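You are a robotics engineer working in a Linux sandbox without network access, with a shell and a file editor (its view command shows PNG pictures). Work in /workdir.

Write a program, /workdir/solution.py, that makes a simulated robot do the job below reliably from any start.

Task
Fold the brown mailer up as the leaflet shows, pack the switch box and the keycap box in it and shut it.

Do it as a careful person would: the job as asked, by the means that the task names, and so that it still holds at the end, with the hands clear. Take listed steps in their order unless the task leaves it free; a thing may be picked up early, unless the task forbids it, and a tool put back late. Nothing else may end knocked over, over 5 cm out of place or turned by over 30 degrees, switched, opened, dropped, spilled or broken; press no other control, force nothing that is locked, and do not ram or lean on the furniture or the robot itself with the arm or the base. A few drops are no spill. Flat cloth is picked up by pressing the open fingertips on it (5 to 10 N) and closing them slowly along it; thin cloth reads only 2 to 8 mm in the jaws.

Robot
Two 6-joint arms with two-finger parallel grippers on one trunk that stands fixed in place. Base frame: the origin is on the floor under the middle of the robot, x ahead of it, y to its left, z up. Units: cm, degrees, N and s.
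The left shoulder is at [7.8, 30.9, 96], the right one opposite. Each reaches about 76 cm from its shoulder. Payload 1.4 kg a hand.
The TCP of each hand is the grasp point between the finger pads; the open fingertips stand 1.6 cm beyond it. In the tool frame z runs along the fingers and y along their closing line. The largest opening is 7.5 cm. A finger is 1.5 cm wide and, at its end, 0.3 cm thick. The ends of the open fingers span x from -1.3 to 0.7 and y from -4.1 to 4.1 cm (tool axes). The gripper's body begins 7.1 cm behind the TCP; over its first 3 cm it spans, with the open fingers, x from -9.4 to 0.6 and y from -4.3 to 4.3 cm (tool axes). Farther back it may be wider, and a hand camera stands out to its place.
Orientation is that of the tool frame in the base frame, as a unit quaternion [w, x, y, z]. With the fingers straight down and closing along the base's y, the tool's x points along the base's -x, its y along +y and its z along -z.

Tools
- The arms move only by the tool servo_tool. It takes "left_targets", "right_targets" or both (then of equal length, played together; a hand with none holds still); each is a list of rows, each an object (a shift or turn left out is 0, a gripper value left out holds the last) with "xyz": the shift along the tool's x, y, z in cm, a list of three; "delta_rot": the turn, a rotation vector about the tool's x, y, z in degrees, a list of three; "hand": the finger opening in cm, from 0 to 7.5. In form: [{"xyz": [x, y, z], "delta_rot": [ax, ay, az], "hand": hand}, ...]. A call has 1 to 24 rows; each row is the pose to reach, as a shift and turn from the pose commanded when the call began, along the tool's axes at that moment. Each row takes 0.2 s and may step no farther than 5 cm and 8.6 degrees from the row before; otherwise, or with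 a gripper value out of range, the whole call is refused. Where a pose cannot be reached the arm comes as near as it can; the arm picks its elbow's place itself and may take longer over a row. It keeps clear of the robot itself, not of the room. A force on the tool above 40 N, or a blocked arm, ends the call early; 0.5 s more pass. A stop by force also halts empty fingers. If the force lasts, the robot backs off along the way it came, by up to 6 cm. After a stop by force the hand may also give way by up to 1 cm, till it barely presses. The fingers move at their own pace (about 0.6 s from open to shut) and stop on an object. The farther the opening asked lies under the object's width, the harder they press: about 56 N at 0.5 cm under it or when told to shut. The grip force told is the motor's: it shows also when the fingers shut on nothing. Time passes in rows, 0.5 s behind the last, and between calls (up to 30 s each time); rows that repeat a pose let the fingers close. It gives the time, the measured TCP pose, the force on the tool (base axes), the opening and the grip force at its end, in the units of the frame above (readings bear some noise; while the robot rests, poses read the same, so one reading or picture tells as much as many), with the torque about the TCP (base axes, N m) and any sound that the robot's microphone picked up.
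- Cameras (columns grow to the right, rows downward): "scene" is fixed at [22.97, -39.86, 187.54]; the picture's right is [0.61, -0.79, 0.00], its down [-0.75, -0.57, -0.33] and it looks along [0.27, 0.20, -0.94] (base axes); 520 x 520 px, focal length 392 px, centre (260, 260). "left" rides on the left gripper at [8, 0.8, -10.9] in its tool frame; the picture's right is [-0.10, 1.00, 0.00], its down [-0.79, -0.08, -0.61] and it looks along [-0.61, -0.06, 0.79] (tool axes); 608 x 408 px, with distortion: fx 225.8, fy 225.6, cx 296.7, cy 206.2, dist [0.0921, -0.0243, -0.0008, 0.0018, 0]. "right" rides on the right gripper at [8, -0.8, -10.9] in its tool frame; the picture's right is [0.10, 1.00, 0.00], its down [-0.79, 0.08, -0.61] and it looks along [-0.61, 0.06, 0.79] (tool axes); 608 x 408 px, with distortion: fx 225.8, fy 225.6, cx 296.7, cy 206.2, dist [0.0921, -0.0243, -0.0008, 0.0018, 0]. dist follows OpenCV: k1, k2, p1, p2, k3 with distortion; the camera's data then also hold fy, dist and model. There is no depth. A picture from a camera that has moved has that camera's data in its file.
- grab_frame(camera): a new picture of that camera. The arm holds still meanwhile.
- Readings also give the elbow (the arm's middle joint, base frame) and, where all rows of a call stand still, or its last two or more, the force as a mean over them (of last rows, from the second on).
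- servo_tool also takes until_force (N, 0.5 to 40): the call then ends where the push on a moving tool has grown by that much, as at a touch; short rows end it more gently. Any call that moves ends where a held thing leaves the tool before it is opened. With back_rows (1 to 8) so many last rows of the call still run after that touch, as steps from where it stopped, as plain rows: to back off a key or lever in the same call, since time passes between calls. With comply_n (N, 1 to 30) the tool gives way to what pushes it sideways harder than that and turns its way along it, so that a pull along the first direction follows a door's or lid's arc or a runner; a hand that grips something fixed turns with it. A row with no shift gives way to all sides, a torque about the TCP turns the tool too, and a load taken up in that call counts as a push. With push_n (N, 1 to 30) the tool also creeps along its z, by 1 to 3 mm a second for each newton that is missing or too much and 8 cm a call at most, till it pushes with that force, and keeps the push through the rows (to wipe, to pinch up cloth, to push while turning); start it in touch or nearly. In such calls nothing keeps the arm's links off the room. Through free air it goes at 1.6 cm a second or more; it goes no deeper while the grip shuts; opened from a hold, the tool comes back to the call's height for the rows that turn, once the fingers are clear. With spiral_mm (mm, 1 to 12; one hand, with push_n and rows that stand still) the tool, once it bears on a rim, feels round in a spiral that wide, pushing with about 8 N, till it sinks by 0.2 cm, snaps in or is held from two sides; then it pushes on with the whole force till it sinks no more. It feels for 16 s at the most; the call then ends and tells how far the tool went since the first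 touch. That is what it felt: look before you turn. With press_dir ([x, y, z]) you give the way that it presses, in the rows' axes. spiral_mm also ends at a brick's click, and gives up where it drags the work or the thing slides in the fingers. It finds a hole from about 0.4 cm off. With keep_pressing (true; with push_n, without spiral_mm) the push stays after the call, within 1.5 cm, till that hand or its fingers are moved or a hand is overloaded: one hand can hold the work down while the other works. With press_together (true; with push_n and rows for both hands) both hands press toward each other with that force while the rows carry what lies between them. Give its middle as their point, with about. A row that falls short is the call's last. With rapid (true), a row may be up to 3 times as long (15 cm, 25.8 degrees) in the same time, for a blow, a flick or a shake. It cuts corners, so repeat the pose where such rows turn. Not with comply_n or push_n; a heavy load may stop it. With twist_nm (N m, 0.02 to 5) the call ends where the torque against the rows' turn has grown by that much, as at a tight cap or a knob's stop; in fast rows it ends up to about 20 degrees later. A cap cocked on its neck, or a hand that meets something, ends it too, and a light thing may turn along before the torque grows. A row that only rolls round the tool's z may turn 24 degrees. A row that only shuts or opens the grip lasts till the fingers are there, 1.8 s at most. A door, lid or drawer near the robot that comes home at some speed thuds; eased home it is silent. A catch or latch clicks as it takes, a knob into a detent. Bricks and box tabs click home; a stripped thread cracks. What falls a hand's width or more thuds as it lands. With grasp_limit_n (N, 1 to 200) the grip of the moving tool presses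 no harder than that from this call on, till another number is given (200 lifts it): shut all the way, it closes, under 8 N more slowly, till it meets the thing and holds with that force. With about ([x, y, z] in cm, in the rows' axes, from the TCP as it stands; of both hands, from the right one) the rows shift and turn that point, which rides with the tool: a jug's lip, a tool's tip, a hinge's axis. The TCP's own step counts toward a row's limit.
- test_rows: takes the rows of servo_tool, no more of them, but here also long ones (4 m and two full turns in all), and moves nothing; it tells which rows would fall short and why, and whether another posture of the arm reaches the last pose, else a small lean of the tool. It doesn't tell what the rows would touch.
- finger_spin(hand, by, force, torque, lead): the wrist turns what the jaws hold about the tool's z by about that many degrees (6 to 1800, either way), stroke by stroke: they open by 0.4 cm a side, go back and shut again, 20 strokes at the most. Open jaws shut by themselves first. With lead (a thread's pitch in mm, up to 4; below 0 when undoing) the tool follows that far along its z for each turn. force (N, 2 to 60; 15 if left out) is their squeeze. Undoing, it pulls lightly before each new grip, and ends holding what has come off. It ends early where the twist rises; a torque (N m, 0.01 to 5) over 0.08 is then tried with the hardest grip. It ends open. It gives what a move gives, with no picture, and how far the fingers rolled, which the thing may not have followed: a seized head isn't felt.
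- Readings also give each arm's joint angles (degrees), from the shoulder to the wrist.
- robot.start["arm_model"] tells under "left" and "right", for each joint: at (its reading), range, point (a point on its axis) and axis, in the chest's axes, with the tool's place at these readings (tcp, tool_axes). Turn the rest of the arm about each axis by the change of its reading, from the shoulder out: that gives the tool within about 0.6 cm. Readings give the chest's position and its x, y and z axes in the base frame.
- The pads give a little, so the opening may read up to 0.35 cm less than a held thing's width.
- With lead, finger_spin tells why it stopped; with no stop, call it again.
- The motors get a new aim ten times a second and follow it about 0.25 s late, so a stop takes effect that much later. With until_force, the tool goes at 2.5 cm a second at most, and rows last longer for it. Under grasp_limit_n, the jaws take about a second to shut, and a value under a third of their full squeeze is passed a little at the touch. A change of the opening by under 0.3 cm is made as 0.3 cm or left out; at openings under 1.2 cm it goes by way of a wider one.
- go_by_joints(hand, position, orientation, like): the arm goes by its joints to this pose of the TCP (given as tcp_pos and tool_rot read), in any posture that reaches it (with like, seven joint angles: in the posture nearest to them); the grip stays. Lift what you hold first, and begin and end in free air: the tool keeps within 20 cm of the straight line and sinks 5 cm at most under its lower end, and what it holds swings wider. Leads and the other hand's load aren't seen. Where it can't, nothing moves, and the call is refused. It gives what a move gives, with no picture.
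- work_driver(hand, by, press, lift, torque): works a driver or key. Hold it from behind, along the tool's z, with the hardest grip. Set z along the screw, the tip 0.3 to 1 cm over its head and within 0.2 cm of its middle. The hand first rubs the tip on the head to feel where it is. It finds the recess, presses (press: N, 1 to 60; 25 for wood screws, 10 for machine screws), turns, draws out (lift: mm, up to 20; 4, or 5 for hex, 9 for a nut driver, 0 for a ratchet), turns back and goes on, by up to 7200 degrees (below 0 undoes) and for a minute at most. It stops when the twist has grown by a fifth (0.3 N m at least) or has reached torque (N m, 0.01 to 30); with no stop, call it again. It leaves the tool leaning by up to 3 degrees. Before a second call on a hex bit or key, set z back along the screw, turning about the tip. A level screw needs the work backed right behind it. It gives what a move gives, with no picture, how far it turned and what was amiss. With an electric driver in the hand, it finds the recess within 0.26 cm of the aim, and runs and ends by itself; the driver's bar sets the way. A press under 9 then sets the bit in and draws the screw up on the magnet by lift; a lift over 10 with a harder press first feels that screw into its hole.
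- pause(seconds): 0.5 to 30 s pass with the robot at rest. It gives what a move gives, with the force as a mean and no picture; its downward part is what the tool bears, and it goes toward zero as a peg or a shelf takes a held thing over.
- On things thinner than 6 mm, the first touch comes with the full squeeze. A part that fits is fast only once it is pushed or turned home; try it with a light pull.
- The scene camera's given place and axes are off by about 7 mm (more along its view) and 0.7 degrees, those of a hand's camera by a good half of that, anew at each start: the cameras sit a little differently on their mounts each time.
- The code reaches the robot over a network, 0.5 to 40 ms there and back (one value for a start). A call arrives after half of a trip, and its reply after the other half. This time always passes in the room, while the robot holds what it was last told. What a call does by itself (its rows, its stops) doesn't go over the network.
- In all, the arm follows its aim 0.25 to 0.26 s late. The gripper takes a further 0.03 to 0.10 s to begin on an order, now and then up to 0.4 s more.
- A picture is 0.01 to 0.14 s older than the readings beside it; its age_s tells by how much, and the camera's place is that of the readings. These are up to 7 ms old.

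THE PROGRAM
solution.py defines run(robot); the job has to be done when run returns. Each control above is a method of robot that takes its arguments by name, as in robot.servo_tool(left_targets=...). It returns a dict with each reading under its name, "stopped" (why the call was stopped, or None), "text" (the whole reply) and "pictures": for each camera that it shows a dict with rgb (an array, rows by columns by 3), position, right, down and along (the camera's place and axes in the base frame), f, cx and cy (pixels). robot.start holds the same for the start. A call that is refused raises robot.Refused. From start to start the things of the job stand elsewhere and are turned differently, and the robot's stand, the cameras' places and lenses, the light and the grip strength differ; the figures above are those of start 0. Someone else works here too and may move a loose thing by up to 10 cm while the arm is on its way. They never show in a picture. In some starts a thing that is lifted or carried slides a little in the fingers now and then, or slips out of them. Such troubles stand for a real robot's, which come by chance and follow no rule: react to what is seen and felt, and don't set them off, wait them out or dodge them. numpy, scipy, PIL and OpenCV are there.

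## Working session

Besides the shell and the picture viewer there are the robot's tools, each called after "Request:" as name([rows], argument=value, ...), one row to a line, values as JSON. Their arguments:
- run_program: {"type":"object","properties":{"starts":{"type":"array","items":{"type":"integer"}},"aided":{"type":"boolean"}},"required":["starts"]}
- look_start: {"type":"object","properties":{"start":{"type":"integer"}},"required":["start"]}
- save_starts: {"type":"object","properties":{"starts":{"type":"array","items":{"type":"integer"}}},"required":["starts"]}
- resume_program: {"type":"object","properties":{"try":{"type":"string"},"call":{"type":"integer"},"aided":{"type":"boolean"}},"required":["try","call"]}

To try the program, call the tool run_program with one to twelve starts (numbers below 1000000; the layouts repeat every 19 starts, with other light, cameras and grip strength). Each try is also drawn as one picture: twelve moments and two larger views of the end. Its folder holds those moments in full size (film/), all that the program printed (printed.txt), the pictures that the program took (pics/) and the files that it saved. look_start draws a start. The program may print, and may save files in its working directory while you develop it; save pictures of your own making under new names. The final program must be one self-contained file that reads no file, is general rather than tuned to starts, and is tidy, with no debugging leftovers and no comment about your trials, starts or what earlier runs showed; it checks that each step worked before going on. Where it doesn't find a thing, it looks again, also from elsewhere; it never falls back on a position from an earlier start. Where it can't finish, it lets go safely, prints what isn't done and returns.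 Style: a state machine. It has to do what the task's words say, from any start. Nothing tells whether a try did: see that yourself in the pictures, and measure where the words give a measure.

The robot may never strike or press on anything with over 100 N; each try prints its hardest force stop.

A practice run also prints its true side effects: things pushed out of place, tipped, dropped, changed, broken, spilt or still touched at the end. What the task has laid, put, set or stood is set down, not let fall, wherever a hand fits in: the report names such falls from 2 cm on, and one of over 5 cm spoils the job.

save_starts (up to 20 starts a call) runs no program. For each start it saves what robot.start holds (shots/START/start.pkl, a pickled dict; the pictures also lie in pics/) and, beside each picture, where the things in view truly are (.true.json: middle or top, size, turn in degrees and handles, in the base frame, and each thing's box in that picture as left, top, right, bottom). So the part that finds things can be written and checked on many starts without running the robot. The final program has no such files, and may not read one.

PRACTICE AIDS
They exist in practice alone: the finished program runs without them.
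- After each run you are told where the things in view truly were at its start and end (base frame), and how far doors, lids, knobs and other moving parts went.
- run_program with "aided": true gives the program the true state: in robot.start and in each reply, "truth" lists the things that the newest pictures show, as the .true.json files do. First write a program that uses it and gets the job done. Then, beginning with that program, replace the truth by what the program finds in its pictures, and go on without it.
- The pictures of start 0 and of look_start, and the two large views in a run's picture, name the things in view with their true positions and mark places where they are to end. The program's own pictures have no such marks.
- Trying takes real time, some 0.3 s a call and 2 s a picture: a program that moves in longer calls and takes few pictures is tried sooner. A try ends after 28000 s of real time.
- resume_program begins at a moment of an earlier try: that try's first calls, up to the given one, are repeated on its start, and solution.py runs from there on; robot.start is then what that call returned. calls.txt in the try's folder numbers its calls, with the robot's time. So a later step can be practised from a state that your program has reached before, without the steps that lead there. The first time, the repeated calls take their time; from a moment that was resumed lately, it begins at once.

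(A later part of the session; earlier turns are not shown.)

```bash
cd /workdir && cat src/d_hand.py; cat dev/spy.py; cat dev/mk; cat dev/sh.py; cat dev/lg; cat dev/sub.py
```

```text
# ---------------------------------------------------------------- hands at work on the mailer

U, V = vec(1, 0, 0), vec(0, 1, 0)


class Setback(Exception):
    """A step didn't work; the hands are to let go and take stock."""


def polar(deg):
    return np.cos(np.radians(deg)), np.sin(np.radians(deg))


def slant(inward, forward):
    """Tool axes with the jaws closing across v, the fingers swung toward the mailer's middle and toward its lid."""
    return rot(U, -inward) @ lean(0, forward, 0)


def crosswise(inward):
    """Tool axes with the jaws closing along u and the fingers swung toward the mailer's middle."""
    return lean(-90, inward, -90)


def by_finger(p, R, gap, finger, force=(0, 0, 0)):
    """The aim that puts the pad of one finger (+1 or -1 along the tool's y) at p."""
    return Aim(np.asarray(p) - finger * gap / 2 * R[:, 1], R, gap, force)


def backed(aim, distance):
    return Aim(aim.p - distance * aim.R[:, 2], aim.R, aim.grip)


def gripping(aim, grip, rows=4):
    """Rows that stand still while the jaws move."""
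    return [Aim(aim.p, aim.R, grip, aim.force)] * rows


class Hand:
    """One hand, with aims in the mailer's frame as seen from its own side: for the right hand v is mirrored."""

    def __init__(self, name, rig, mailer):
        self.name, self.rig, self.arm, self.mailer = name, rig, rig.arms[name], mailer
        self.sign = 1 if name == "left" else -1
        self.mirror = np.diag([1.0, self.sign, 1.0])
        self.latched = False             # whether the side wall on this hand's side is locked
        self.seated = False              # whether that wall's top has been pressed since it was last squeezed
        self.holding = False             # whether the hand has stayed on the mailer
        self.box = None                  # the box that it has gripped

    def mirrored(self, aim):
        m = self.mirror
        return Aim(m @ aim.p, m @ aim.R @ m, aim.grip, m @ aim.force)

    def world(self, aim):
        (R, t), aim = self.mailer.place(), self.mirrored(aim)
        return Aim(R @ aim.p + t, R @ aim.R, aim.grip, R @ aim.force)

    def local(self, aim):
        R, t = self.mailer.place()
        return self.mirrored(Aim(R.T @ (aim.p - t), R.T @ aim.R, aim.grip, R.T @ aim.force))

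    def here(self):
        return self.local(self.arm.goal)

    def travel(self, *aims, speed=18.0, settle=False):
        """Move through aims given in the base frame."""
        self.rig.move({self.name: list(aims)}, speed)
        if settle:
            self.rig.settle([self.name])

    def go(self, *aims, **options):
        self.travel(*map(self.world, aims), **options)

    def knead(self, *aims, **options):
        """Like go, for moves in which the card may give way in the jaws, or a fingertip may catch on what lies under it."""
        for again in (True, True, False):
            try:
                return self.go(*aims, **options)
            except Slipped:
                aims = aims[-1:] * 3
            except Bumped:
                if not again or np.linalg.norm(self.here().p - aims[-1].p) > 3:
                    raise
                aims = [aims[-1].shifted(0.25 * UP, aims[-1].grip)]

    def push(self, *aims, speed=4.0, tries=1):
        """Move against resistance, and push harder where the hand falls short."""
        self.knead(*aims, speed=speed)
        for _ in range(tries):
            if np.linalg.norm(self.arm.miss()) > 0.25:
                self.arm.strain(6)
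                self.knead(aims[-1])

    def relax(self):
        self.arm.effort = np.zeros(6)

    def crease(self, name):
        return name if name in PANELS else name + ("+" if self.sign > 0 else "-")

    def angle(self, name):
        return self.mailer.fold[self.crease(name)]

    def side_closed(self):
        return sum(map(self.angle, SIDE)) > 252

    def expect(self, doubt, **fold):
        """Note the angles that creases should have now, give or take doubt."""
        for name, angle in fold.items():
            self.mailer.fold[self.crease(name)], self.mailer.doubt[self.crease(name)] = angle, doubt
            if not doubt:
                del self.mailer.doubt[self.crease(name)]

    def on(self, panel, u, v, w=0.0, **fold):
        """Where a point of the flat blank gets to, with some creases at other angles than now."""
        R, t = self.mailer.frames(**{self.crease(name): angle for name, angle in fold.items()})[self.crease(panel)]
        return self.mirror @ (R @ self.mirror @ vec(u, v, w) + t)

    def natural(self, p):
        """The tool axes that come easiest to the arm at a point on the table."""
        x, y = p[0] - 8, p[1] - 31 * self.sign
        toward = np.degrees(np.arctan2(y, x))
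        return lean(toward, np.interp(np.hypot(x, y), [36, 44, 66], [0, 8, 54]), toward)

    def reaches(self, aim):
        """Whether the arm gets to an aim in the base frame with room to spare in its joints."""
        return self.arm.ik(aim.p, aim.R, self.arm.q, np.radians(10))[1] < 0.3


import pickle,io,traceback,copy,time,sys
LOG=open('log.txt','w')
def log(*a): print(*a,file=LOG,flush=True)
_print=print
def print(*a,**k):
    if not k: _print('  SAY',JOB.robot.n,*a,file=LOG,flush=True)
    _print(*a,**k)
np.set_printoptions(suppress=True,linewidth=200,precision=1)
TN={'front wall':'front','back wall':'back','lid':'lid','tuck flap':'flap'}
for _s,_t in (('left','+'),('right','-')):
    TN.update({f'{_s} outer wall':'outer'+_t,f'{_s} wall top':'top'+_t,f'{_s} inner wall':'inner'+_t,f'{_s} front ear':'front_ear'+_t,f'{_s} back ear':'back_ear'+_t,f'{_s} lid wing':'wing'+_t})
AB={'front':'F','back':'B','lid':'L','flap':'T'}
for _t in '+-': AB.update({'outer'+_t:'o'+_t,'top'+_t:'t'+_t,'inner'+_t:'i'+_t,'front_ear'+_t:'fe'+_t,'back_ear'+_t:'be'+_t,'wing'+_t:'w'+_t})
def fm(v): return ','.join('%.1f'%x for x in v)
class Spy:
    def __init__(s,r,n=0):
        s.r=r; s.n=n; s.start=r.start; s.Refused=r.Refused; s.T={}; s.note(r.start); s.shown={}; s.pics=[]; s.trace=open('trace.txt','w')
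    def note(s,r):
        for t in r.get('truth') or []: s.T[t['name']]=t
        if r.get('truth'): s.fresh={t['name'] for t in r['truth']}
    def folds(s): return {TN[n[13:]]:t['now'] for n,t in s.T.items() if n[13:] in TN and n in s.fresh}
    def pose(s):
        t=s.T['brown mailer']; return vec(*t['centre'][:2],wrap(t['yaw']+90))
    def tsum(s,full=False):
        t=s.T.get('brown mailer')
        if not t: return ''
        o=f"M{t['centre'][0]},{t['centre'][1]},{wrap(t['yaw']+90):.0f}"+(f" t{t['tilt']}" if t['tilt'] else '')
        for k,v in sorted(s.folds().items()):
            if abs(v-s.shown.get(k,0))>1.6 or full and abs(v)>1.6 and k[:3] not in('top',): o+=f" {AB[k]}={v:.0f}"; s.shown[k]=v
        return o
    def __getattr__(s,k):
        f=getattr(s.r,k)
        def g(**a):
            s.n+=1; r=f(**a); s.note(r)
            if k=='grab_frame': s.pics.append((s.n,a['camera']))
            odd=[l[:150] for l in r['text'].split('\n') if not l.startswith(('left_','right_','time_s','chest','left joints allow','right joints allow','stops so far','taken','grasp limit','The grip')) and l]
            if odd: log('  call',s.n,odd)
            fr=sys._getframe(1); nm=[]
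            while fr:
                if isinstance(fr.f_locals.get('self'),Job) and fr.f_code.co_name in Job.__dict__ and fr.f_code.co_name not in('step','run'): nm.append(f'{fr.f_code.co_name}:{fr.f_lineno}')
                fr=fr.f_back
            o=''
            if k=='servo_tool':
                for h in JOB.hands:
                    if h.name+'_targets' in a:
                        arm=copy.copy(h.arm); arm.read(r); p=h.local(arm.pose()).p
                        o+=f" {h.name[0]}({fm(p)}) e({fm(p-h.here().p)}) g{arm.gap:.2f}"
                        if FORCE:
                            Jm=arm.fk(arm.q)[2][:3]; w=1/(arm.STIFFNESS*arm.PLAY)
                            ff=np.linalg.lstsq(Jm.T*w[:,None],w*arm.STIFFNESS*(arm.q_goal-arm.q+arm.effort),rcond=None)[0]+arm.goal.force
                            o+=f" f({fm(h.local(Aim(p,np.eye(3),0,ff)).force)})"
            print(s.n,nm[0] if nm else '',k[:4] if k!='servo_tool' else '',o,s.tsum(),file=s.trace,flush=True)
            if k=='pause' and PEEK: peek('pause')
            return r
        return g
PEEK=0; FORCE=0
_correct=Arm.correct
def correct(a):
    log('  corr',a.name[0],JOB.robot.n,'e',' '.join('%.2f'%x for x in np.degrees(a.q_goal-a.q)),'lead',fm(a.lead)); _correct(a)
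if 0: Arm.correct=correct
def peek(tag,*cams):
    for c in cams or ('scene',): JOB.robot.grab_frame(camera=c)
    log('  peek',JOB.robot.n,tag,JOB.robot.tsum(True))
CLS=dict(Job=Job,Rig=Rig,Arm=Arm,Aim=Aim,Hand=Hand,Sight=Sight,Eye=Eye,View=View,Mailer=Mailer,Box=Box)
def dumps(o):
    b=io.BytesIO(); p=pickle.Pickler(b); p.persistent_id=lambda x: 'robot' if isinstance(x,Spy) else x.__name__ if isinstance(x,type) and x.__name__ in CLS else None
    p.dump(o); return b.getvalue()
def loads(b,robot=None):
    u=pickle.Unpickler(io.BytesIO(b)); u.persistent_load=lambda k: robot if k=='robot' else CLS[k]; return u.load()
_track=Sight.track
def track(S,m,views,slack):
    spy=JOB.robot; rec=dumps(dict(m=m,slack=slack,eyes=S.eyes,pics=spy.pics[-len(views):],pose=spy.T and spy.pose()+getattr(S,"OFF",0),fold=spy.folds(),state=JOB.state)); t0=time.time()
    q=_track(S,m,views,slack); o=f"  look {spy.n} {''.join(v.eye.arm.name[0] for v in views)} q{q:.2f}"
    if spy.T:
        open(f'look{spy.n:03d}.pk','wb').write(rec)
        d=m.pose-spy.pose()-getattr(S,'OFF',0); d[2]=wrap(d[2]); bad=np.abs(d/(.8,.8,3)).max()>1; o+=f" d{fm(d)}"+'!'*int(bad)
        if bad and CHEAT: m.pose=spy.pose()+getattr(S,'OFF',0)
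        for c,v in spy.folds().items():
            e=m.fold[c]-v
            if abs(e)>5: o+=f" {AB[c]}{m.fold[c]:.0f}/{v:.0f}"+'!'*int(abs(e)>9)
            if abs(e)>9 and CHEAT: m.fold[c]=v; m.doubt.setdefault(c,5)
        if CHEAT: q=max(q,.9)
    else: o+=' '+fm(m.pose)+''.join(f' {AB[c]}{m.fold[c]:.0f}' for c in m.doubt if m.doubt[c]>2)
    log(o); return q
Sight.track=track
_find=Sight.find_box
def find(S,box,views):
    p=_find(S,box,views); t=JOB.robot.T.get(box.name)
    log('  box',JOB.robot.n,box.name[:3],None if p is None else fm(p) if not t else 'd'+fm([*(p[:2]-t['centre'][:2]),(p[2]-t['yaw']+90)%180-90])); return p
Sight.find_box=find
_off=Sight.off_middle
def off(box,view):
    o=_off(box,view); log('  held',JOB.robot.n,box.name[:3],o); return o
Sight.off_middle=staticmethod(off)
_fit=Sight.fit
def fit(S,m,views,*a,**k):
    q=_fit(S,m,views,*a,**k)
    if k.get('learn'):
        if JOB.robot.T: S.OFF=m.pose-JOB.robot.pose(); S.OFF[2]=wrap(S.OFF[2]); log('  off',fm(S.OFF))
        log('  calib',len(views),'q%.2f'%q,'pose',fm(m.pose),'sway',fm(10*np.percentile([np.linalg.norm(v.eye.pose(v.q)[1]-v.t) for v in views],[50,100])),'mm',fm(np.percentile([np.degrees(np.linalg.norm(log_rot(v.eye.pose(v.q)[0]@v.R.T))) for v in views],[50,100])),'deg')
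        log('   ',*[fm(np.degrees(e.arm.offset))+' mount '+fm(e.error[:3]*10) for e in S.eyes.values()])
    elif k.get('sway',1)>5 and q<.75: log('  weak',JOB.robot.n,round(q,2))
    return q
Sight.fit=fit
_look=Job.look
def look(J,*h,**k):
    r=_look(J,*h,**k); T=J.robot.folds()
    if J.state[0] in('shut','inspect','refold'): log('  lid',J.robot.n,'L%.0f/%.0f T%.0f/%.0f'%(J.mailer.fold['lid'],T.get('lid',0),J.mailer.fold['flap'],T.get('flap',0)))
    return r
Job.look=look
_step=Job.step
def step(J):
    spy=J.robot; log('==',*J.state,'call',spy.n,'t%.0f'%J.rig.reply['time_s'],spy.tsum(True))
    if J.state[0]!='calibrate': open(f'st{spy.n:03d}.st','wb').write(dumps((J,spy.n,spy.T)))
    if J.state[0]==UNTIL: J.state=None; return
    _step(J)
Job.step=step
def run(robot):
    global JOB
    spy=Spy(robot)
    if STATE:
        JOB,spy.n,T=loads(STATE,spy); spy.T={**T,**spy.T}; JOB.rig.reply=robot.start; [(h.__dict__.setdefault('box',None),h.arm.__dict__.setdefault('slack',False),h.__dict__.setdefault('seated',False)) for h in JOB.hands]; [(b.__dict__.setdefault('astray',False),b.__dict__.setdefault('lean',22)) for b in JOB.boxes]; JOB.__dict__.setdefault('flap_set',JOB.mailer.fold['flap']>65)
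    else: JOB=Job(spy)
    try: globals().get('XP',Job.run)(JOB); log('END',spy.n,spy.tsum(True),*[f"{b.name[:3]} {fm(spy.T[b.name]['centre'])}" for b in JOB.boxes if b.name in spy.T])
    except Exception as e:
        log('FAIL',spy.n,type(e).__name__,str(e)[:150],[f'{f.name}:{f.lineno}' for f in traceback.extract_tb(e.__traceback__)[4:]],spy.tsum(True))
        for c in ('left','right','scene'): robot.grab_frame(camera=c)
#!/bin/bash
# mk CHEAT UNTIL [statefile] [experiment]
cd /workdir; cat src/[a-z]_*.py dev/spy.py $4 > solution.py
python3 - "$@" >> solution.py <<'P'
import sys
a=sys.argv[1:]+['']*3
print('CHEAT=',int(a[0] or 0)); print('UNTIL=',repr(a[1])); print('STATE=',open(a[2],'rb').read() if a[2] else None)
P
python3 -m py_compile solution.py
import sys,glob,re
for pre in sys.argv[1:]:
  for R in sorted(glob.glob(f'runs/{pre}*')):
    m=re.search(r'== shut call (\d+)',open(R+'/log.txt').read())
    if not m: continue
    st={'L':'0','T':'0'};o=[];last=None
    for l in open(R+'/trace.txt'):
        for k,v in re.findall(r' ([LT])=(-?\d+)',l): st[k]=v
        if int(l.split()[0])>int(m[1]) and re.search('shut:|tuck:',l):
            if 'paus' in l: break
            c=(st['L'],st['T'])
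            if c!=last and int(c[1])>55 and (int(c[0])>20 or int(c[1])>108): o.append('/'.join(c))
            last=c
    print(R[5:],*o)
#!/usr/bin/env python3
# lg PREFIX : one compact line per run
import sys,glob,re
for R in sorted(glob.glob(f'/workdir/runs/{sys.argv[1]}*')):
    o=[];L=open(R+'/log.txt').read().split('\n')
    for l in L:
        if l.startswith('=='):
            m=re.match(r'== (\w+) ?(\d)? ?call (\d+)',l); o.append(''.join(w[:2] for w in m[1].split('_'))+(m[2] or '')+'@'+m[3])
        elif 'SAY' in l: o.append('<'+l.split(None,1)[1][:70]+'>')
        elif l.startswith(('END','FAIL')): o.append(l[:200])
        elif re.match(r'  look.* d[-0-9.,]+!',l):
            m=re.match(r'  look (\d+) \w+ (q\S+) (d\S+)',l)
            if not o[-1].startswith('!'+m[1]): o.append('!'+m[1]+m[2]+m[3][:-1])
    print(R[14:],' '.join(o)[:int((sys.argv+[900])[2])])
def sub(f,a,b):
    f={'a':'src/a_motion.py','b':'src/b_model.py','c':'src/c_vision.py','d':'src/d_hand.py','e':'src/e_job.py','spy':'dev/spy.py'}.get(f,f)
    s=open(f).read(); assert s.count(a)==1,(f,a,s.count(a)); open(f,'w').write(s.replace(a,b))
def redef(f,name,new):
    """replace method `name` (4-space indent) by new text"""
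    import re
    f={'a':'src/a_motion.py','b':'src/b_model.py','c':'src/c_vision.py','d':'src/d_hand.py','e':'src/e_job.py'}.get(f,f)
    s=open(f).read(); m=list(re.finditer(r'(    @staticmethod\n)?    def '+name+r'\(.*?\n(?=\n?(    def |    @|    # --|\n\S|\n\n|\Z))',s,re.S)); assert len(m)==1,(name,len(m))
    m=m[0]; open(f,'w').write(s[:m.start()]+new.strip('\n')+'\n'+s[m.end():])
```

```bash
cd /workdir && ls runs | tail -20; cat runs/112_start110/log.txt | head -60; head -50 runs/112_start110/trace.txt
```

```text
107_start37
107_start47
108_start37
109_start24
109_start33
109_start35
109_start38
109_start40
110_start101
110_start102
110_start103
110_start104
110_start105
110_start106
110_start107
110_start108
110_start110
110_start112
111_start110
112_start110
== shut call 474 t808 M46.0,1.3,1 B=90 T=73 F=90 fe-=90 i-=93 o+=90 o-=90 t+=88 t-=88 w+=101 w-=101
  look 480 l q0.92 d-0.1,-0.2,-0.4 i+99/92 t+80/88 t-80/86 i-99/93
  lid 480 L1/0 T73/73
  look 493 r q1.01 d-0.0,0.4,-0.6 i+99/92 t+80/88 t-80/86 i-99/93
  lid 493 L5/2 T112/113
  look 496 r q1.00 d-0.0,0.4,-0.8 i+99/92 t+80/88 t-80/86 i-99/93
  lid 496 L16/11 T110/112
  look 499 r q0.97 d-0.0,0.4,-0.8 i+99/92 t+80/88 t-80/86 i-99/93
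  lid 499 L22/17 T110/111
  look 502 r q0.98 d-0.0,0.4,-0.8 i+99/92 t+80/88 t-80/86 i-99/93
  lid 502 L35/30 T112/114
  look 505 r q0.99 d0.0,0.4,-0.5 i+99/92 t+80/88 L48/43 t-80/86 i-99/93
  lid 505 L48/43 T111/114
  look 508 r q1.02 d0.1,0.5,-0.1 i+99/92 t+80/88 t-80/86 i-99/93
  lid 508 L55/50 T111/114
  look 511 r q1.01 d0.0,0.5,0.3 i+99/92 t+80/88 t-80/86 i-99/93
  lid 511 L79/75 T107/107
  look 514 r q0.93 d-0.0,0.2,-0.6 i+99/92 t+80/88 T88/82 t-80/86 i-99/93
  lid 514 L58/54 T88/82
  look 516 r q0.94 d-0.1,0.2,-0.5 i+99/92 t+80/88 T92/81! w-106/100 t-80/86 i-99/93
  lid 516 L57/52 T92/81
  look 519 r q0.92 d-0.1,0.2,-0.5 i+99/92 t+80/88 T92/81! w-107/100 t-80/86 i-99/93
  lid 519 L57/53 T92/81
  look 521 r q0.90 d-0.1,0.2,-0.1 i+99/92 t+80/88 T92/81! w-107/100 t-80/86 i-99/93
  lid 521 L58/54 T92/81
  look 523 r q0.90 d-0.1,0.1,-0.8 i+99/92 t+80/88 T92/81! w-107/100 t-80/86 i-99/93
  lid 523 L59/56 T92/81
  look 525 r q0.93 d-0.1,0.1,-0.7 i+99/92 t+80/88 T102/81! w-108/100 t-80/86 i-99/93
  lid 525 L60/57 T102/81
  SAY 525 shut: the flap doesn't go in behind the front wall
== recover call 525 t852 M62.6,1.8,-7 B=91 T=81 F=90 fe-=90 i+=92 i-=93 L=57 o+=90 w+=100 w-=100
  look 535 lr q1.01 d-0.2,-0.2,-0.8 i+99/92 t+80/88 w-106/100 t-80/86 i-99/93
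== shut call 536 t868 M62.5,2.3,-7 w+=100 w-=100
  look 540 r q0.19 d1.0,-1.9,-4.5! i+99/92 t+80/88 L46/40 T66/74 w-106/100 t-80/86 i-99/93
  look 540 r q0.60 d2.3,2.5,6.9! i+99/92 t+80/88 T55/74! w-106/100 t-80/86 i-99/93
  look 540 r q0.52 d4.5,2.2,-7.3! i+99/92 t+80/88 T69/74 w-106/100 t-80/86 i-99/93
  SAY 540 shut: the mailer isn't to be seen
== recover call 540 t873 M62.9,2.6,-7 B=91 T=74 F=90 i+=92 i-=93 L=40 o+=90 o-=90 w+=100 w-=100
  look 548 lr q0.96 d-0.1,-0.3,-0.6 i+99/92 t+80/88 T88/74! t-80/86 i-99/93
== shut call 549 t886 M63.2,2.8,-6 T=74 w+=100
  look 553 r q0.29 d1.0,-1.8,-4.1! i+99/92 t+80/88 T94/74! t-80/86 i-99/93
  look 553 r q0.70 d2.2,2.4,0.1! i+99/92 t+80/88 T65/74 w-106/100 t-80/86 i-99/93
  look 553 r q0.57 d4.5,1.8,-10.7! i+99/92 t+80/88 w-106/100 t-80/86 i-99/93
  lid 553 L33/38 T65/74
  look 556 r q0.97 d0.7,0.5,-0.2 i+99/92 t+80/88 w-106/100 t-80/86 i-99/93
  lid 556 L41/40 T72/74
  SAY 561 shut: the jaws read 0.00 cm at the front wall
== recover call 561 t899 M69.6,10.8,-12 t5 B=91 T=74 F=90 i+=92 i-=93 L=39 o+=90 o-=90 w+=100 w-=100
  look 569 lr q0.94 d-0.0,-0.4,-0.3 w-106/100
== shut call 570 t911 M69.2,10.6,-12 T=74 F=90
  look 574 r q0.95 d0.8,0.4,-0.6! i+99/92 t+80/88 t-80/86 i-99/93
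  lid 574 L41/39 T70/74
  look 590 l q0.92 d-0.1,-0.1,-0.3 i+99/92 t+80/87 t-80/94! i-99/85!
  lid 590 L30/30 T75/74
  look 593 l q0.93 d-0.2,-0.0,-0.1 i+99/92 t+80/87 w-105/100 t-80/94!
  lid 593 L29/30 T76/74
  look 607 r q0.94 d-0.1,0.3,-0.9 i+99/92 t+80/87 T95/76! w-105/100 t-80/94! i-99/85!
  lid 607 L49/48 T95/76
  look 610 r q0.94 d-0.1,0.3,-0.5 i+99/92 t+80/87 T92/76! w-106/100 t-80/94! i-99/85!
  lid 610 L51/49 T92/76
475 let_go:971   r(-9.9,8.6,10.7) e(-0.1,0.2,-0.2) g3.17 M45.8,1.3,1 i+=92
476 park:964   r(-13.1,35.2,22.0) e(0.0,-0.0,-0.0) g7.49 M45.8,1.3,1
477 shut:1728   r(-7.0,17.1,15.9) e(-0.0,0.1,-0.1) g7.49 M45.8,1.3,1
478 approach:956   l(4.0,7.5,21.7) e(-0.1,-0.2,-0.1) g5.04 M45.8,1.3,1
479 approach:957 go_b  M45.8,1.3,1
480 look:932 grab  M45.8,1.3,1
481 tuck:1675   l(4.0,0.5,20.2) e(-0.0,-0.1,-0.1) g5.04 M45.8,1.3,1
482 tuck:1677   l(4.0,0.6,17.8) e(-0.0,-0.0,0.0) g5.04 M45.8,1.3,1 L=2
483 tuck:1677   l(3.7,0.7,17.2) e(-0.2,0.1,-0.0) g5.04 M45.8,1.3,1 T=82
484 tuck:1677   l(3.6,0.7,16.4) e(-0.2,0.1,-0.2) g5.04 M45.8,1.3,1 T=93
485 tuck:1677   l(3.5,0.8,15.9) e(-0.3,0.1,-0.8) g5.04 M45.8,1.3,1 T=100
486 tuck:1677   l(3.6,0.8,15.6) e(-0.3,0.2,-0.5) g5.04 M45.8,1.3,1 T=105
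487 tuck:1677   l(3.7,0.7,15.6) e(-0.1,0.1,-0.5) g5.04 M45.8,1.3,1 T=107
488 shut:1731   l(4.0,0.5,15.7) e(0.1,-0.1,0.0) g4.54 M45.8,1.3,1 T=103
489 shut:1731   l(3.8,0.5,15.7) e(0.1,-0.1,0.1) g4.03 M45.9,1.2,1 T=107
490 shut:1731   l(3.8,0.5,15.8) e(0.2,-0.1,0.4) g3.67 M45.9,1.2,1
491 lower_lid:1708   l(3.6,0.5,15.6) e(0.0,-0.1,0.3) g3.38 M45.9,1.2,1 T=113
492 lower_lid:1708   l(3.6,0.6,15.5) e(0.1,-0.0,0.3) g3.38 M45.9,1.2,1
493 look:932 grab  M45.9,1.2,1 be+=89
494 lower_lid:1708   l(1.7,0.2,14.8) e(-0.4,-0.4,0.3) g3.38 M45.8,1.3,1 L=11
495 lower_lid:1708   l(1.8,0.5,14.7) e(-0.4,-0.2,0.2) g3.38 M45.8,1.4,1
496 look:932 grab  M45.8,1.4,1
497 lower_lid:1708   l(0.8,0.2,14.1) e(-0.0,-0.4,0.5) g3.71 M45.8,1.4,1 L=16
498 lower_lid:1708   l(0.9,0.4,14.0) e(-0.0,-0.2,0.4) g3.71 M45.8,1.4,1
499 look:932 grab  M45.8,1.4,1
500 lower_lid:1708   l(-0.3,0.4,12.6) e(-0.2,-0.2,0.2) g3.71 M45.8,1.4,1 L=29
501 lower_lid:1708   l(-0.4,0.5,12.5) e(-0.2,-0.1,-0.0) g3.71 M45.8,1.4,1
502 look:932 grab  M45.8,1.4,1
503 lower_lid:1708   l(-1.4,0.7,11.1) e(-0.3,0.1,-0.3) g3.82 M45.8,1.5,1 L=43
504 lower_lid:1708   l(-1.4,0.7,11.1) e(-0.3,0.1,-0.3) g3.82 M45.8,1.5,1
505 look:932 grab  M45.8,1.5,1
506 lower_lid:1708   l(-1.8,0.8,10.2) e(-0.3,0.2,-0.4) g3.89 M45.8,1.6,1 T=114 L=50
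507 lower_lid:1708   l(-1.8,0.8,10.2) e(-0.3,0.2,-0.4) g3.89 M45.8,1.6,1
508 look:932 grab  M45.8,1.6,1
509 lower_lid:1708   l(-1.6,1.5,7.4) e(0.9,0.8,-0.7) g3.89 M47.3,2.6,2 T=107 L=74
510 lower_lid:1708   l(-1.8,1.2,7.4) e(0.7,0.6,-0.7) g3.92 M47.3,2.6,2
511 look:932 grab  M47.3,2.6,2
512 lower_lid:1708   l(-0.1,1.1,10.8) e(0.7,0.5,-0.5) g3.85 M50.0,3.2,1 T=86 L=55
513 lower_lid:1708   l(-0.4,0.8,11.0) e(0.4,0.2,-0.3) g3.85 M49.9,3.1,1 T=82
514 look:932 grab  M49.9,3.1,1
515 lower_lid:1708   l(-0.6,0.5,11.3) e(0.1,-0.1,0.1) g3.85 M52.2,3.0,0 L=52
516 look:932 grab  M52.2,3.0,0
517 lower_lid:1708   l(-0.4,0.5,11.2) e(0.2,-0.1,0.2) g3.85 M54.7,2.7,-1
518 lower_lid:1708   l(-0.4,0.5,11.2) e(0.2,-0.1,0.2) g3.85 M54.7,2.7,-1
519 look:932 grab  M54.7,2.7,-1
520 lower_lid:1708   l(-0.5,0.5,11.1) e(-0.0,-0.1,0.2) g3.85 M57.1,2.5,-2 L=54
521 look:932 grab  M57.1,2.5,-2
522 lower_lid:1708   l(-0.2,0.6,10.9) e(0.1,-0.0,0.1) g3.85 M59.8,2.3,-4 L=56
523 look:932 grab  M59.8,2.3,-4
524 lower_lid:1708   l(-0.1,0.5,10.7) e(0.1,-0.1,0.1) g3.85 M62.6,1.8,-7
```

```bash
cd /workdir && python3 dev/sh.py 109 110; sed -n 1,349p src/c_vision.py
```

```text
109_start24 4/111 4/115 15/111 22/116 35/116 53/112 64/110 67/110 67/108 71/103 76/101 91/88
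109_start33 2/113 2/115 15/110 23/116 44/110 44/112 51/112 57/116 60/116 76/102 82/97 91/88
109_start35 4/114 2/114 10/109 17/109 26/112 38/115 58/108 66/106 71/104 74/102 78/100 91/88
109_start38 4/113 4/116 10/111 16/111 16/114 23/116 37/116 50/116 52/116 64/113 72/109 76/101 78/101 91/88
109_start40 4/113 2/115 20/110 32/106 42/106 53/106 59/106 66/106 68/104 74/102 91/88
110_start101 2/114 5/114 28/101 37/101 46/101 55/103 59/103 59/105 74/74 79/74 84/63
110_start102 1/114 -1/114 -1/111 2/111 4/111 11/116 20/116 37/116 27/116 21/89 21/101 22/105 22/112 25/109 39/94 53/82 53/85 58/90 58/91 62/95 67/93 71/90 77/73 82/70 84/61
110_start103 4/112 4/115 13/109 20/109 20/111 28/116 42/116 42/114 51/114 64/114 64/112 67/109 76/101 79/99 85/94 91/88
110_start104 3/116 5/116 14/109 25/109 25/107 37/107 47/109 56/109 63/109 67/109 67/107 72/103 78/100 91/88
110_start105 4/116 4/114 22/107 34/107 44/107 46/107 57/107 67/105 70/105 74/102 83/96 91/88
110_start106 3/114 9/109 16/111 24/114 38/114 53/111 63/111 68/108 73/103 77/100 91/88
110_start107 2/115 5/115 23/104 34/104 44/104 54/104 59/104 59/106 69/76 77/72 84/62
110_start108 3/114 3/116 27/112 29/112 42/108 58/102 75/74 80/74 84/62
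110_start110 2/116 5/116 25/106 38/101 52/97 60/97 65/97 65/95 70/92 78/74 82/71 85/60
110_start112 3/114 5/114 31/106 47/106 47/105 56/105 62/105 68/105 73/102 78/99 91/88


# ---------------------------------------------------------------- pictures

FINGER = np.array([(x, y, -h) for h, far, thick in ((-0.3, -0.9, 0.4), (2.5, -2.9, 0.9), (5.2, -5.6, 1.9), (7, -9.6, 2.7), (8, -9.6, 2.7))
                   for x in (far, 0.9) for y in (-0.2, thick)])
HAND_BLOCKS = [np.array([(x, y, z) for x in xs for y in ys for z in zs], float) for xs, ys, zs in (
    ((-9.8, 1.0), (-4.9, 4.9), (-10.8, -7.6)), ((-8.5, -0.5), (-4, 4), (-25, -10.5)), ((0, 9.8), (-2.2, 2.2), (-14.5, -11)))]
WIDE = (30, 25, 20, 14, 10, 7, 5, 4, 3)       # how far edges are sought, in pixels, round by round
CELLS = np.dstack([*np.meshgrid(np.arange(100.0), np.arange(-60, 61.0), indexing="ij"), np.full((100, 121), TABLE)])


def climb(score, x, steps, halvings):
    """A local best of score, by steps along each axis that halve when none gains."""
    x, best = np.array(x, float), score(x)
    for scale in 0.5 ** np.arange(halvings + 1):
        for _ in range(12):
            value, k = max((score(x + d), k) for k, d in enumerate(scale * np.vstack([steps, -steps])))
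            if value <= best:
                break
            best, x = value, x + scale * np.vstack([steps, -steps])[k]
    return best, x


class View:
    """A hand camera's picture, undistorted and turned into colour maps, with the camera's pose."""

    def __init__(self, eye, picture, arms):
        self.eye, self.f, self.centre = eye, picture["f"], vec(picture["cx"], picture["cy"])
        self.q = eye.joints(picture)
        self.R, self.t, _ = eye.pose(self.q)
        lens = np.array([[self.f, 0, self.centre[0]], [0, picture.get("fy", self.f), self.centre[1]], [0, 0, 1]])
        plain = lens.copy()
        plain[1, 1] = self.f
        self.shape = picture["rgb"].shape[:2]
        warp = cv2.initUndistortRectifyMap(lens, np.array(picture.get("dist", np.zeros(5)), float), None, plain,
                                           self.shape[::-1], cv2.CV_32FC1)
        rgb = cv2.remap(np.float32(picture["rgb"]), *warp, cv2.INTER_LINEAR, borderMode=cv2.BORDER_REPLICATE)
        known = (warp[0] > 1) & (warp[0] < self.shape[1] - 2) & (warp[1] > 1) & (warp[1] < self.shape[0] - 2)
        self.open = known = known & ~self.robot_mask(arms)
        log = np.log(cv2.GaussianBlur(rgb, (0, 0), 0.8) + 6)
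        tint = np.dstack([log[..., 0] - log[..., 1], log[..., 1] - log[..., 2]])
        self.light = log[..., 1] - np.percentile(log[known, 1], 75)
        if eye.grey is None:
            eye.grey = self.table_tint(tint, known)
        self.red, self.yellow = np.float32(tint - eye.grey).transpose(2, 0, 1)
        self.brown = 1.7 * self.red + 2.56 * self.yellow             # 0 on the table, 1 on the card
        other = np.abs(0.83 * self.red - 0.55 * self.yellow) > 0.11 + 0.04 * np.abs(self.brown)
        boxes = cv2.morphologyEx(np.uint8(self.coloured("yellow") | self.coloured("purple")), cv2.MORPH_OPEN, np.ones((3, 3), np.uint8))
        self.known = known & ((self.light > -0.9) | (self.brown > 0.6) | other) & (cv2.dilate(boxes, np.ones((5, 5), np.uint8)) == 0)
        self.card = np.float32(np.where(other | (self.brown > 3), 0, np.clip(self.brown, 0, 1)))
        self.table = (np.abs(self.brown) < 0.4) & ~other & (self.light > -0.6)
        self.layers = np.dstack([self.card, self.light, self.known]).astype(np.float32)
        self.votes = np.clip(4 * self.card - 2.4, -1, 1) * self.known
        rows, columns = np.indices(self.shape)
        ground = self.on_plane(np.dstack([columns, rows]), TABLE)
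        self.votes[(ground[..., 0] < 33) & (self.votes > 0)] = 0         # the wooden floor is as brown as the card
        self.votes = np.float32(self.votes[::2, ::2])

    def project(self, points):
        c = (points - self.t) @ self.R
        return self.centre + self.f * c[..., :2] / np.maximum(c[..., 2:], np.maximum(0.5, 0.1 * np.abs(c[..., :2]).max(-1, keepdims=True)))

    def on_plane(self, pixels, z):
        """Where the pixels' rays meet a level plane; rays that don't, end far off."""
        rays = np.concatenate([(pixels - self.centre) / self.f, np.ones_like(pixels[..., :1])], -1) @ self.R.T
        return self.t + rays * (z - self.t[2]) / np.minimum(rays[..., 2:], -0.01)

    def sample(self, image, points):
        """The image at the points (an array of rows); 0 outside it."""
        pixels = np.float32(self.project(points))
        return cv2.remap(np.float32(image), pixels[..., 0], pixels[..., 1], cv2.INTER_LINEAR)

    def hull(self, points, mask=None):
        mask = np.zeros(self.shape, np.uint8) if mask is None else mask
        if ((points - self.t) @ self.R[:, 2]).max() > 1:
            cv2.fillConvexPoly(mask, cv2.convexHull(np.int32(np.round(8 * self.project(points)))), 1, shift=3)
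        return mask

    def robot_mask(self, arms):
        mask = np.zeros(self.shape, np.uint8)
        for arm in arms.values():
            own = arm is self.eye.arm
            tip = arm.pose()
            for part in [(FINGER + (0, arm.gap / 2, 0)) * (1, s, 1) for s in (1, -1)] + HAND_BLOCKS[:1 if own else 3]:
                self.hull(part @ tip.R.T + tip.p, mask)
        return cv2.dilate(mask, np.ones((7, 7), np.uint8)) > 0

    def table_tint(self, tint, known):
        """The colour of the bare table, taken as the greyest third of what lies around the work."""
        grid = np.dstack(np.meshgrid(np.arange(34, 72.0), np.arange(-24, 36.0), [TABLE]))
        tints = self.sample(tint, grid)[self.sample(known & (self.light > -0.6), grid) > 0.99]
        order = np.argsort(tints.sum(1))
        return np.median(tints[order[len(order) // 10:len(order) // 3]], 0)

    def coloured(self, colour):
        if colour == "yellow":
            return self.open & (self.yellow > 0.65) & (self.red < 0.35 * self.yellow) & (self.red > -0.1)
        return self.open & (self.yellow < -0.16) & (self.red > 0.04)

    def patches(self, colour):
        """The pixels of each patch of a colour, with the glare that washes out a glossy face."""
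        small = np.ones((2, 2), np.uint8)
        plain = cv2.morphologyEx(np.uint8(self.coloured(colour)), cv2.MORPH_OPEN, small)
        pale = (self.yellow < -0.09) & (self.red > 0.02) if colour == "purple" else (self.yellow > 0.35) & (self.red < 0.45 * self.yellow)
        washed = cv2.morphologyEx(np.uint8(self.open & ((self.light > 0.33) | pale & (self.light > 0))), cv2.MORPH_OPEN, small)
        for mask in (plain, plain | washed):
            count, labels = cv2.connectedComponents(cv2.dilate(mask, np.ones((7, 7), np.uint8)))
            for k in np.flatnonzero(np.bincount(labels[plain > 0], minlength=count) >= 60):
                yield np.argwhere((labels == k) & (mask > 0))[:, ::-1]

    def overlap(self, polygons):
        """How much more card than other things the polygons cover."""
        mask = np.zeros(self.votes.shape, np.uint8)
        for polygon in polygons:
            cv2.fillPoly(mask, [np.int32(4 * self.project(polygon))], 1, shift=3)
        return cv2.mean(self.votes, mask)[0] * cv2.countNonZero(mask)


class Eye:
    """A hand's camera and how it truly sits on the hand."""

    def __init__(self, arm, picture):
        self.arm, self.grey, self.error = arm, None, np.zeros(6)
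        p, R, _ = arm.fk(arm.q)
        self.mount = R.T @ self.axes(picture), R.T @ (picture["position"] - p)

    @staticmethod
    def axes(picture):
        return square(np.column_stack([picture["right"], picture["down"], picture["along"]]))

    def joints(self, picture):
        R = self.axes(picture) @ self.mount[0].T
        return self.arm.ik(picture["position"] - R @ self.mount[1], R, self.arm.q, -0.05)[0]

    def pose(self, q):
        """The camera's axes and place, and how they change with the joints' offsets and the mount's error."""
        p, R, J = self.arm.fk(q + self.arm.offset)
        t = p + R @ (self.mount[1] + self.error[:3])
        J[:3] += np.cross(J[3:].T, t - p).T
        return R @ exp_rot(self.error[3:]) @ self.mount[0], t, np.hstack([J, np.kron(np.eye(2), R)])


def first_hit(R, t, eye, points):
    """How far the rays from the eye through the points go till they meet a panel."""
    origin = np.einsum("kji,kj->ki", R, eye - t)
    rays = points - eye
    rays = (rays / np.linalg.norm(rays, axis=1, keepdims=True)) @ R
    depth = -origin[:, 2:] / np.where(np.abs(rays[..., 2]) < 1e-6, 1e-6, rays[..., 2])
    hit = panel_at(origin[:, None, :2] + depth[..., None] * rays[..., :2]) == np.arange(len(R))[:, None]
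    return np.where(hit & (depth > 0), depth, np.inf).min(0)


class Edges:
    """The mailer's edges as a view should show them, matched with the edges that it does show."""

    def __init__(self, mailer, view, reach):
        R, t = mailer.placed()
        facing = np.sign(np.einsum("ki,ki->k", R[:, :, 2], view.t - t))
        points = np.einsum("nij,nj->ni", R[RIM_PANEL], np.c_[RIM, MID * facing[RIM_PANEL]]) + t[RIM_PANEL]
        outward = np.einsum("nij,nj->ni", R[RIM_PANEL, :, :2], RIM_NORMAL)
        along = np.cross(R[RIM_PANEL, :, 2], outward)
        distance = np.linalg.norm(points - view.t, axis=1)
        ray = (points - view.t) / distance[:, None]
        side = np.cross(along, ray)
        length = np.linalg.norm(side, axis=1) + 1e-6
        side *= (np.sign(np.einsum("ni,ni->n", side, outward)) / length)[:, None]
        bend = np.abs([90] + list(mailer.fold.values()) + [90])[RIM_CREASE]
        keep = (view.sample(view.known, points[None])[0] > 0) & (bend > 20)
        keep &= first_hit(R, t, view.t, points) > distance - np.where(RIM_CREASE < 0, 0.05, 0.3)
        self.weight = np.minimum(1, 0.5 * length * view.f / distance / 4)[keep]
        self.points, self.side, self.distance, self.panel = points[keep], side[keep], distance[keep], RIM_PANEL[keep]
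        self.outline = np.isinf(first_hit(R, t, view.t, self.points + 0.5 * self.side))
        bulge = MID * (1.4 * side - facing[RIM_PANEL, None] * R[RIM_PANEL, :, 2])           # of a crease seen against the background
        self.points = self.points + bulge[keep] * (self.outline & (RIM_CREASE[keep] >= 0))[:, None]
        dark_cut = ((RIM_CREASE < 0) & (np.einsum("ni,ni->n", outward, ray) < -0.25))[keep]
        self.offset, self.strength, self.clear = np.zeros((3, len(self.points)))
        if keep.any():
            self.match(view, reach, dark_cut)

    def match(self, view, reach, dark_cut):
        """Find the best step in the picture across each edge, within reach pixels."""
        steps = np.arange(-int(reach) - 3, int(reach) + 4.0)
        layers = view.sample(view.layers, self.points[:, None] + steps[:, None] * (self.side * self.distance[:, None] / view.f)[:, None])
        card, light, known = layers.transpose(2, 0, 1)
        known = (known[:, :-4] > 0.9) & (known[:, 4:] > 0.9)
        fade, drop = card[:, :-4] - card[:, 4:], light[:, :-4] - light[:, 4:]
        sharp = light[:, 1:-3] - light[:, 3:-1]
        inner = np.where(dark_cut[:, None], sharp, np.abs(sharp)) * 5 * np.minimum(card[:, :-4], card[:, 4:])
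        rim = np.maximum(1.6 * fade + 0.3 * np.minimum(np.abs(drop), 1) * (fade > 0.15), dark_cut[:, None] * 2.5 * sharp * card[:, :-4])
        response = np.where(self.outline[:, None], rim, inner) * known
        steps = steps[2:-2]
        k = 1 + (np.tanh(response) * np.exp(-0.5 * (steps / reach) ** 2))[:, 1:-1].argmax(1)
        a, b, c = (response[np.arange(len(k)), k + i] for i in (-1, 0, 1))
        self.offset = steps[k] + np.clip(0.5 * (a - c) / np.minimum(a - 2 * b + c, -1e-3), -1, 1)
        self.strength, self.clear = np.clip(b, 0, 1), known[:, len(steps) // 2]

    def score(self):
        return self.weight @ (self.strength - 0.35 * self.clear)


class Sight:
    """Finds the mailer and the boxes in the hands' pictures."""

    SPREAD = np.r_[np.radians([1, 1.2, 1.5, 2.5, 2.5, 2.5]), [0.4] * 3, np.radians([0.45] * 3)]    # of a calibration
    SWAY = np.r_[[0.12] * 3, np.radians([0.35] * 3)]                                             # of a camera's pose after it

    def __init__(self, rig):
        self.rig = rig
        self.eyes = {h: Eye(rig.arms[h], rig.robot.start["pictures"][h]) for h in HANDS}

    def view(self, hand):
        return View(self.eyes[hand], self.rig.robot.grab_frame(camera=hand)["pictures"][hand], self.rig.arms)

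    def search(self, mailer, views, xs, ys, yaws):
        """The poses at which the mailer's outline covers the most card, the best first, from a grid of guesses."""
        trial = Mailer(0, 0, 0)
        trial.fold = mailer.fold
        shape = trial.polygons()

        def score(pose):
            R, t = rot(UP, pose[2]), vec(*pose[:2], 0)
            polygons = [p @ R.T + t for p in shape]
            return sum(view.overlap(polygons) for view in views)
        seeds = [max(((x, y, yaw) for x in xs for y in ys), key=score) for yaw in yaws]
        found = sorted((climb(score, seed, np.diag([2.0, 2.0, 8.0]), 2) for seed in seeds), key=lambda f: -f[0])
        poses = []
        for _, pose in found:
            if all(np.abs(wrap(pose - other) / (2, 2, 8)).max() > 1 for other in poses):
                poses.append(pose)
        return poses

    def fit(self, mailer, views, slack, loose, reaches, sway=1.0, learn=False):
        """Draw the mailer's edges onto those seen, moving its pose, its loose creases and the cameras.

        slack is how far the pose may be off, and loose the same for creases; with learn the hands are calibrated too.
        Gives the share of the outline that was found.
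        """
        creases, eyes = list(loose), list(self.eyes.values())
        own, size = 3 + len(creases), 3 + len(creases) + 6 * len(views) + 24 * learn
        spread = np.r_[slack, list(loose.values())]
        state = lambda: np.r_[mailer.pose, [mailer.fold[c] for c in creases]]
        prior = state()
        carried = np.array([[c in lineage(name) for c in creases] for name in NAMES], float).reshape(len(NAMES), -1)
        for reach in reaches:
            H, g = np.zeros((size, size)), np.zeros(size)

            def add(columns, J, error, weight):
                H[np.ix_(columns, columns)] += J.T @ (J * weight[:, None])
                g[columns] += J.T @ (weight * error)
            add(np.arange(own), np.eye(own), prior - state(), spread ** -2.0)
            R, t = mailer.placed()
            found = seen = 0
            for i, view in enumerate(views):
                e, columns = Edges(mailer, view, reach), own + 6 * i + np.arange(6)
                pull = e.side * (view.f / e.distance)[:, None]
                J = [pull[:, 0], pull[:, 1], np.radians(np.cross(e.points - t[0], pull)[:, 2])]
                for j, crease in enumerate(creases):
                    k, (_, pivot, away, _) = NAMES.index(crease), PANELS[crease]
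                    J.append(np.radians(np.cross(e.points - t[k] - R[k, :, :2] @ pivot, pull) @ R[k, :, :2] @ (away[1], -away[0]))
                             * carried[e.panel, j])
                J = np.column_stack(J + [-pull, -np.cross(e.points - view.t, pull)])
                weight = e.weight * (e.strength > 0.3) * e.strength * np.where(e.outline, 1, 0.5)
                weight /= (1 + (e.offset / (0.6 * reach)) ** 2) ** 2 * (4 + (0.4 * view.f / e.distance) ** 2)
                add(np.r_[np.arange(own), columns], J, e.offset, weight)
                found += e.weight @ (e.outline * (e.strength > 0.4) * (np.abs(e.offset) < 1 + 0.25 * view.f / e.distance))
                seen += e.weight @ (e.outline * e.clear)
                axes, place, change = view.eye.pose(view.q)
                J = np.eye(6)
                if learn:
                    J, columns = np.hstack([J, -change]), np.r_[columns, size - 24 + 12 * eyes.index(view.eye) + np.arange(12)]
                add(columns, J, np.r_[place - view.t, log_rot(axes @ view.R.T)], (sway * self.SWAY) ** -2.0)
            if learn:
                add(np.arange(size - 24, size), np.eye(24), -np.concatenate([np.r_[eye.arm.offset, eye.error] for eye in eyes]),
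                    np.tile(self.SPREAD, 2) ** -2.0)
            step = np.linalg.solve(H, g)
            mailer.pose = mailer.pose + step[:3]
            for crease, change in zip(creases, step[3:]):
                mailer.fold[crease] += change
            for view, twist in zip(views, step[own:].reshape(-1, 6)):
                view.t, view.R = view.t + twist[:3], exp_rot(twist[3:]) @ view.R
            if learn:
                for eye, change in zip(eyes, step[-24:].reshape(2, 12)):
                    eye.arm.offset, eye.error = eye.arm.offset + change[:6], eye.error + change[6:]
        self.doubt = dict(zip(["x", "y", "yaw"] + creases, np.sqrt(np.diag(np.linalg.inv(H)))))
        return found / (seen + 10)

    def track(self, mailer, views, slack):
        """Follow the mailer from what is known of it; gives the share of its outline that was found."""
        for view in views:
            view.R, view.t, _ = view.eye.pose(view.q)
        self.fit(mailer, views, slack, {c: min(s, 8) for c, s in mailer.doubt.items()}, (16, 12, 8, 6))
        unsure = [c for c in CREASES if mailer.doubt.get(c, 0) > 8]
        for crease in unsure + [c for c in unsure if any(c in lineage(other)[1:] for other in unsure)]:
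            self.scan(mailer, views, crease)
        return self.fit(mailer, views, slack, {c: min(s, 8) for c, s in mailer.doubt.items()}, (8, 6, 4, 3, 3))

    def scan(self, mailer, views, crease):
        """Try a crease at the angles that it may have, and keep the one that the pictures bear out."""
        if crease[:-1] == "outer":
            names = [name + crease[-1] for name in SIDE]
            trials = [(angles, 0) for a, b in zip(SIDE_SHAPES, SIDE_SHAPES[1:]) for angles in np.linspace(a, b, 10)]
        elif crease == "lid":
            names, trials = ["lid", "flap"], [(angles, 0) for angles in LID_SHAPES]
        else:
            names, guess, spread = [crease], mailer.fold[crease], mailer.doubt[crease]
            trials = [([guess + d], (d / spread) ** 2) for d in np.arange(-2.5 * spread, 2.5 * spread + 1, 4)]

        def score(trial):
            mailer.fold.update(zip(names, trial[0]))
            cover = 0.15 * sum(view.overlap(mailer.polygons()) for view in views) if crease == "lid" else 0
            return sum(Edges(mailer, view, 4).score() for view in views) + cover - trial[1]
        mailer.fold.update(zip(names, max(trials, key=score)[0]))

    def find_box(self, box, views):
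        """The box's pose from the patch of its colour that fits its shape best and lies on the table or on card, or None."""
        found = [(0.72, None)]
        for view in views:
            shown, ground = np.uint8(view.open), view.table | (view.card > 0.5)
            for pixels in view.patches(box.colour):
                middle = view.on_plane(pixels.mean(0), box.base + box.HEIGHT / 2)
                if not (22 < middle[0] < 78 and abs(middle[1]) < 58):
                    continue
                patch = cv2.fillConvexPoly(np.zeros(view.shape, np.uint8), cv2.convexHull(np.int32(pixels)), 1)

                def score(pose):
                    shape = view.hull(box.corners(pose))
                    union = cv2.countNonZero((shape | patch) & shown) + 0.15 * cv2.countNonZero(shape & ~shown)
                    return cv2.countNonZero(shape & patch & shown) / union
                seed = max((vec(*middle[:2], yaw) for yaw in range(0, 180, 20)), key=score)
                fit, pose = climb(score, seed, np.diag([1.0, 1.0, 10.0]) @ rot(UP, -seed[2]), 3)
                around = (view.hull(box.corners(pose, 2.5)) & ~view.hull(box.corners(pose, 0.7)) & shown) > 0
                if ground[around].sum() > 0.45 * around.sum():
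                    found.append((fit, pose))
        return max(found, key=lambda f: f[0])[1]

    @staticmethod
    def off_middle(box, view):
        """How far along its length a box in the jaws lies from where it was seen before."""
        patch = view.coloured(box.colour)

        def misfit(shift):
            return np.count_nonzero(patch ^ view.open & (view.hull(box.corners(box.pose + shift * heading(box.pose[2]))) > 0))
        return min(np.arange(-5, 5.1, 0.25), key=misfit)

    def bare_table(self, views):
        """A map of the cells where the pictures show the table top."""
        votes = sum(view.sample(view.open * (view.table - 0.6 * ~view.table), CELLS) for view in views)
        return votes > 0.3
```

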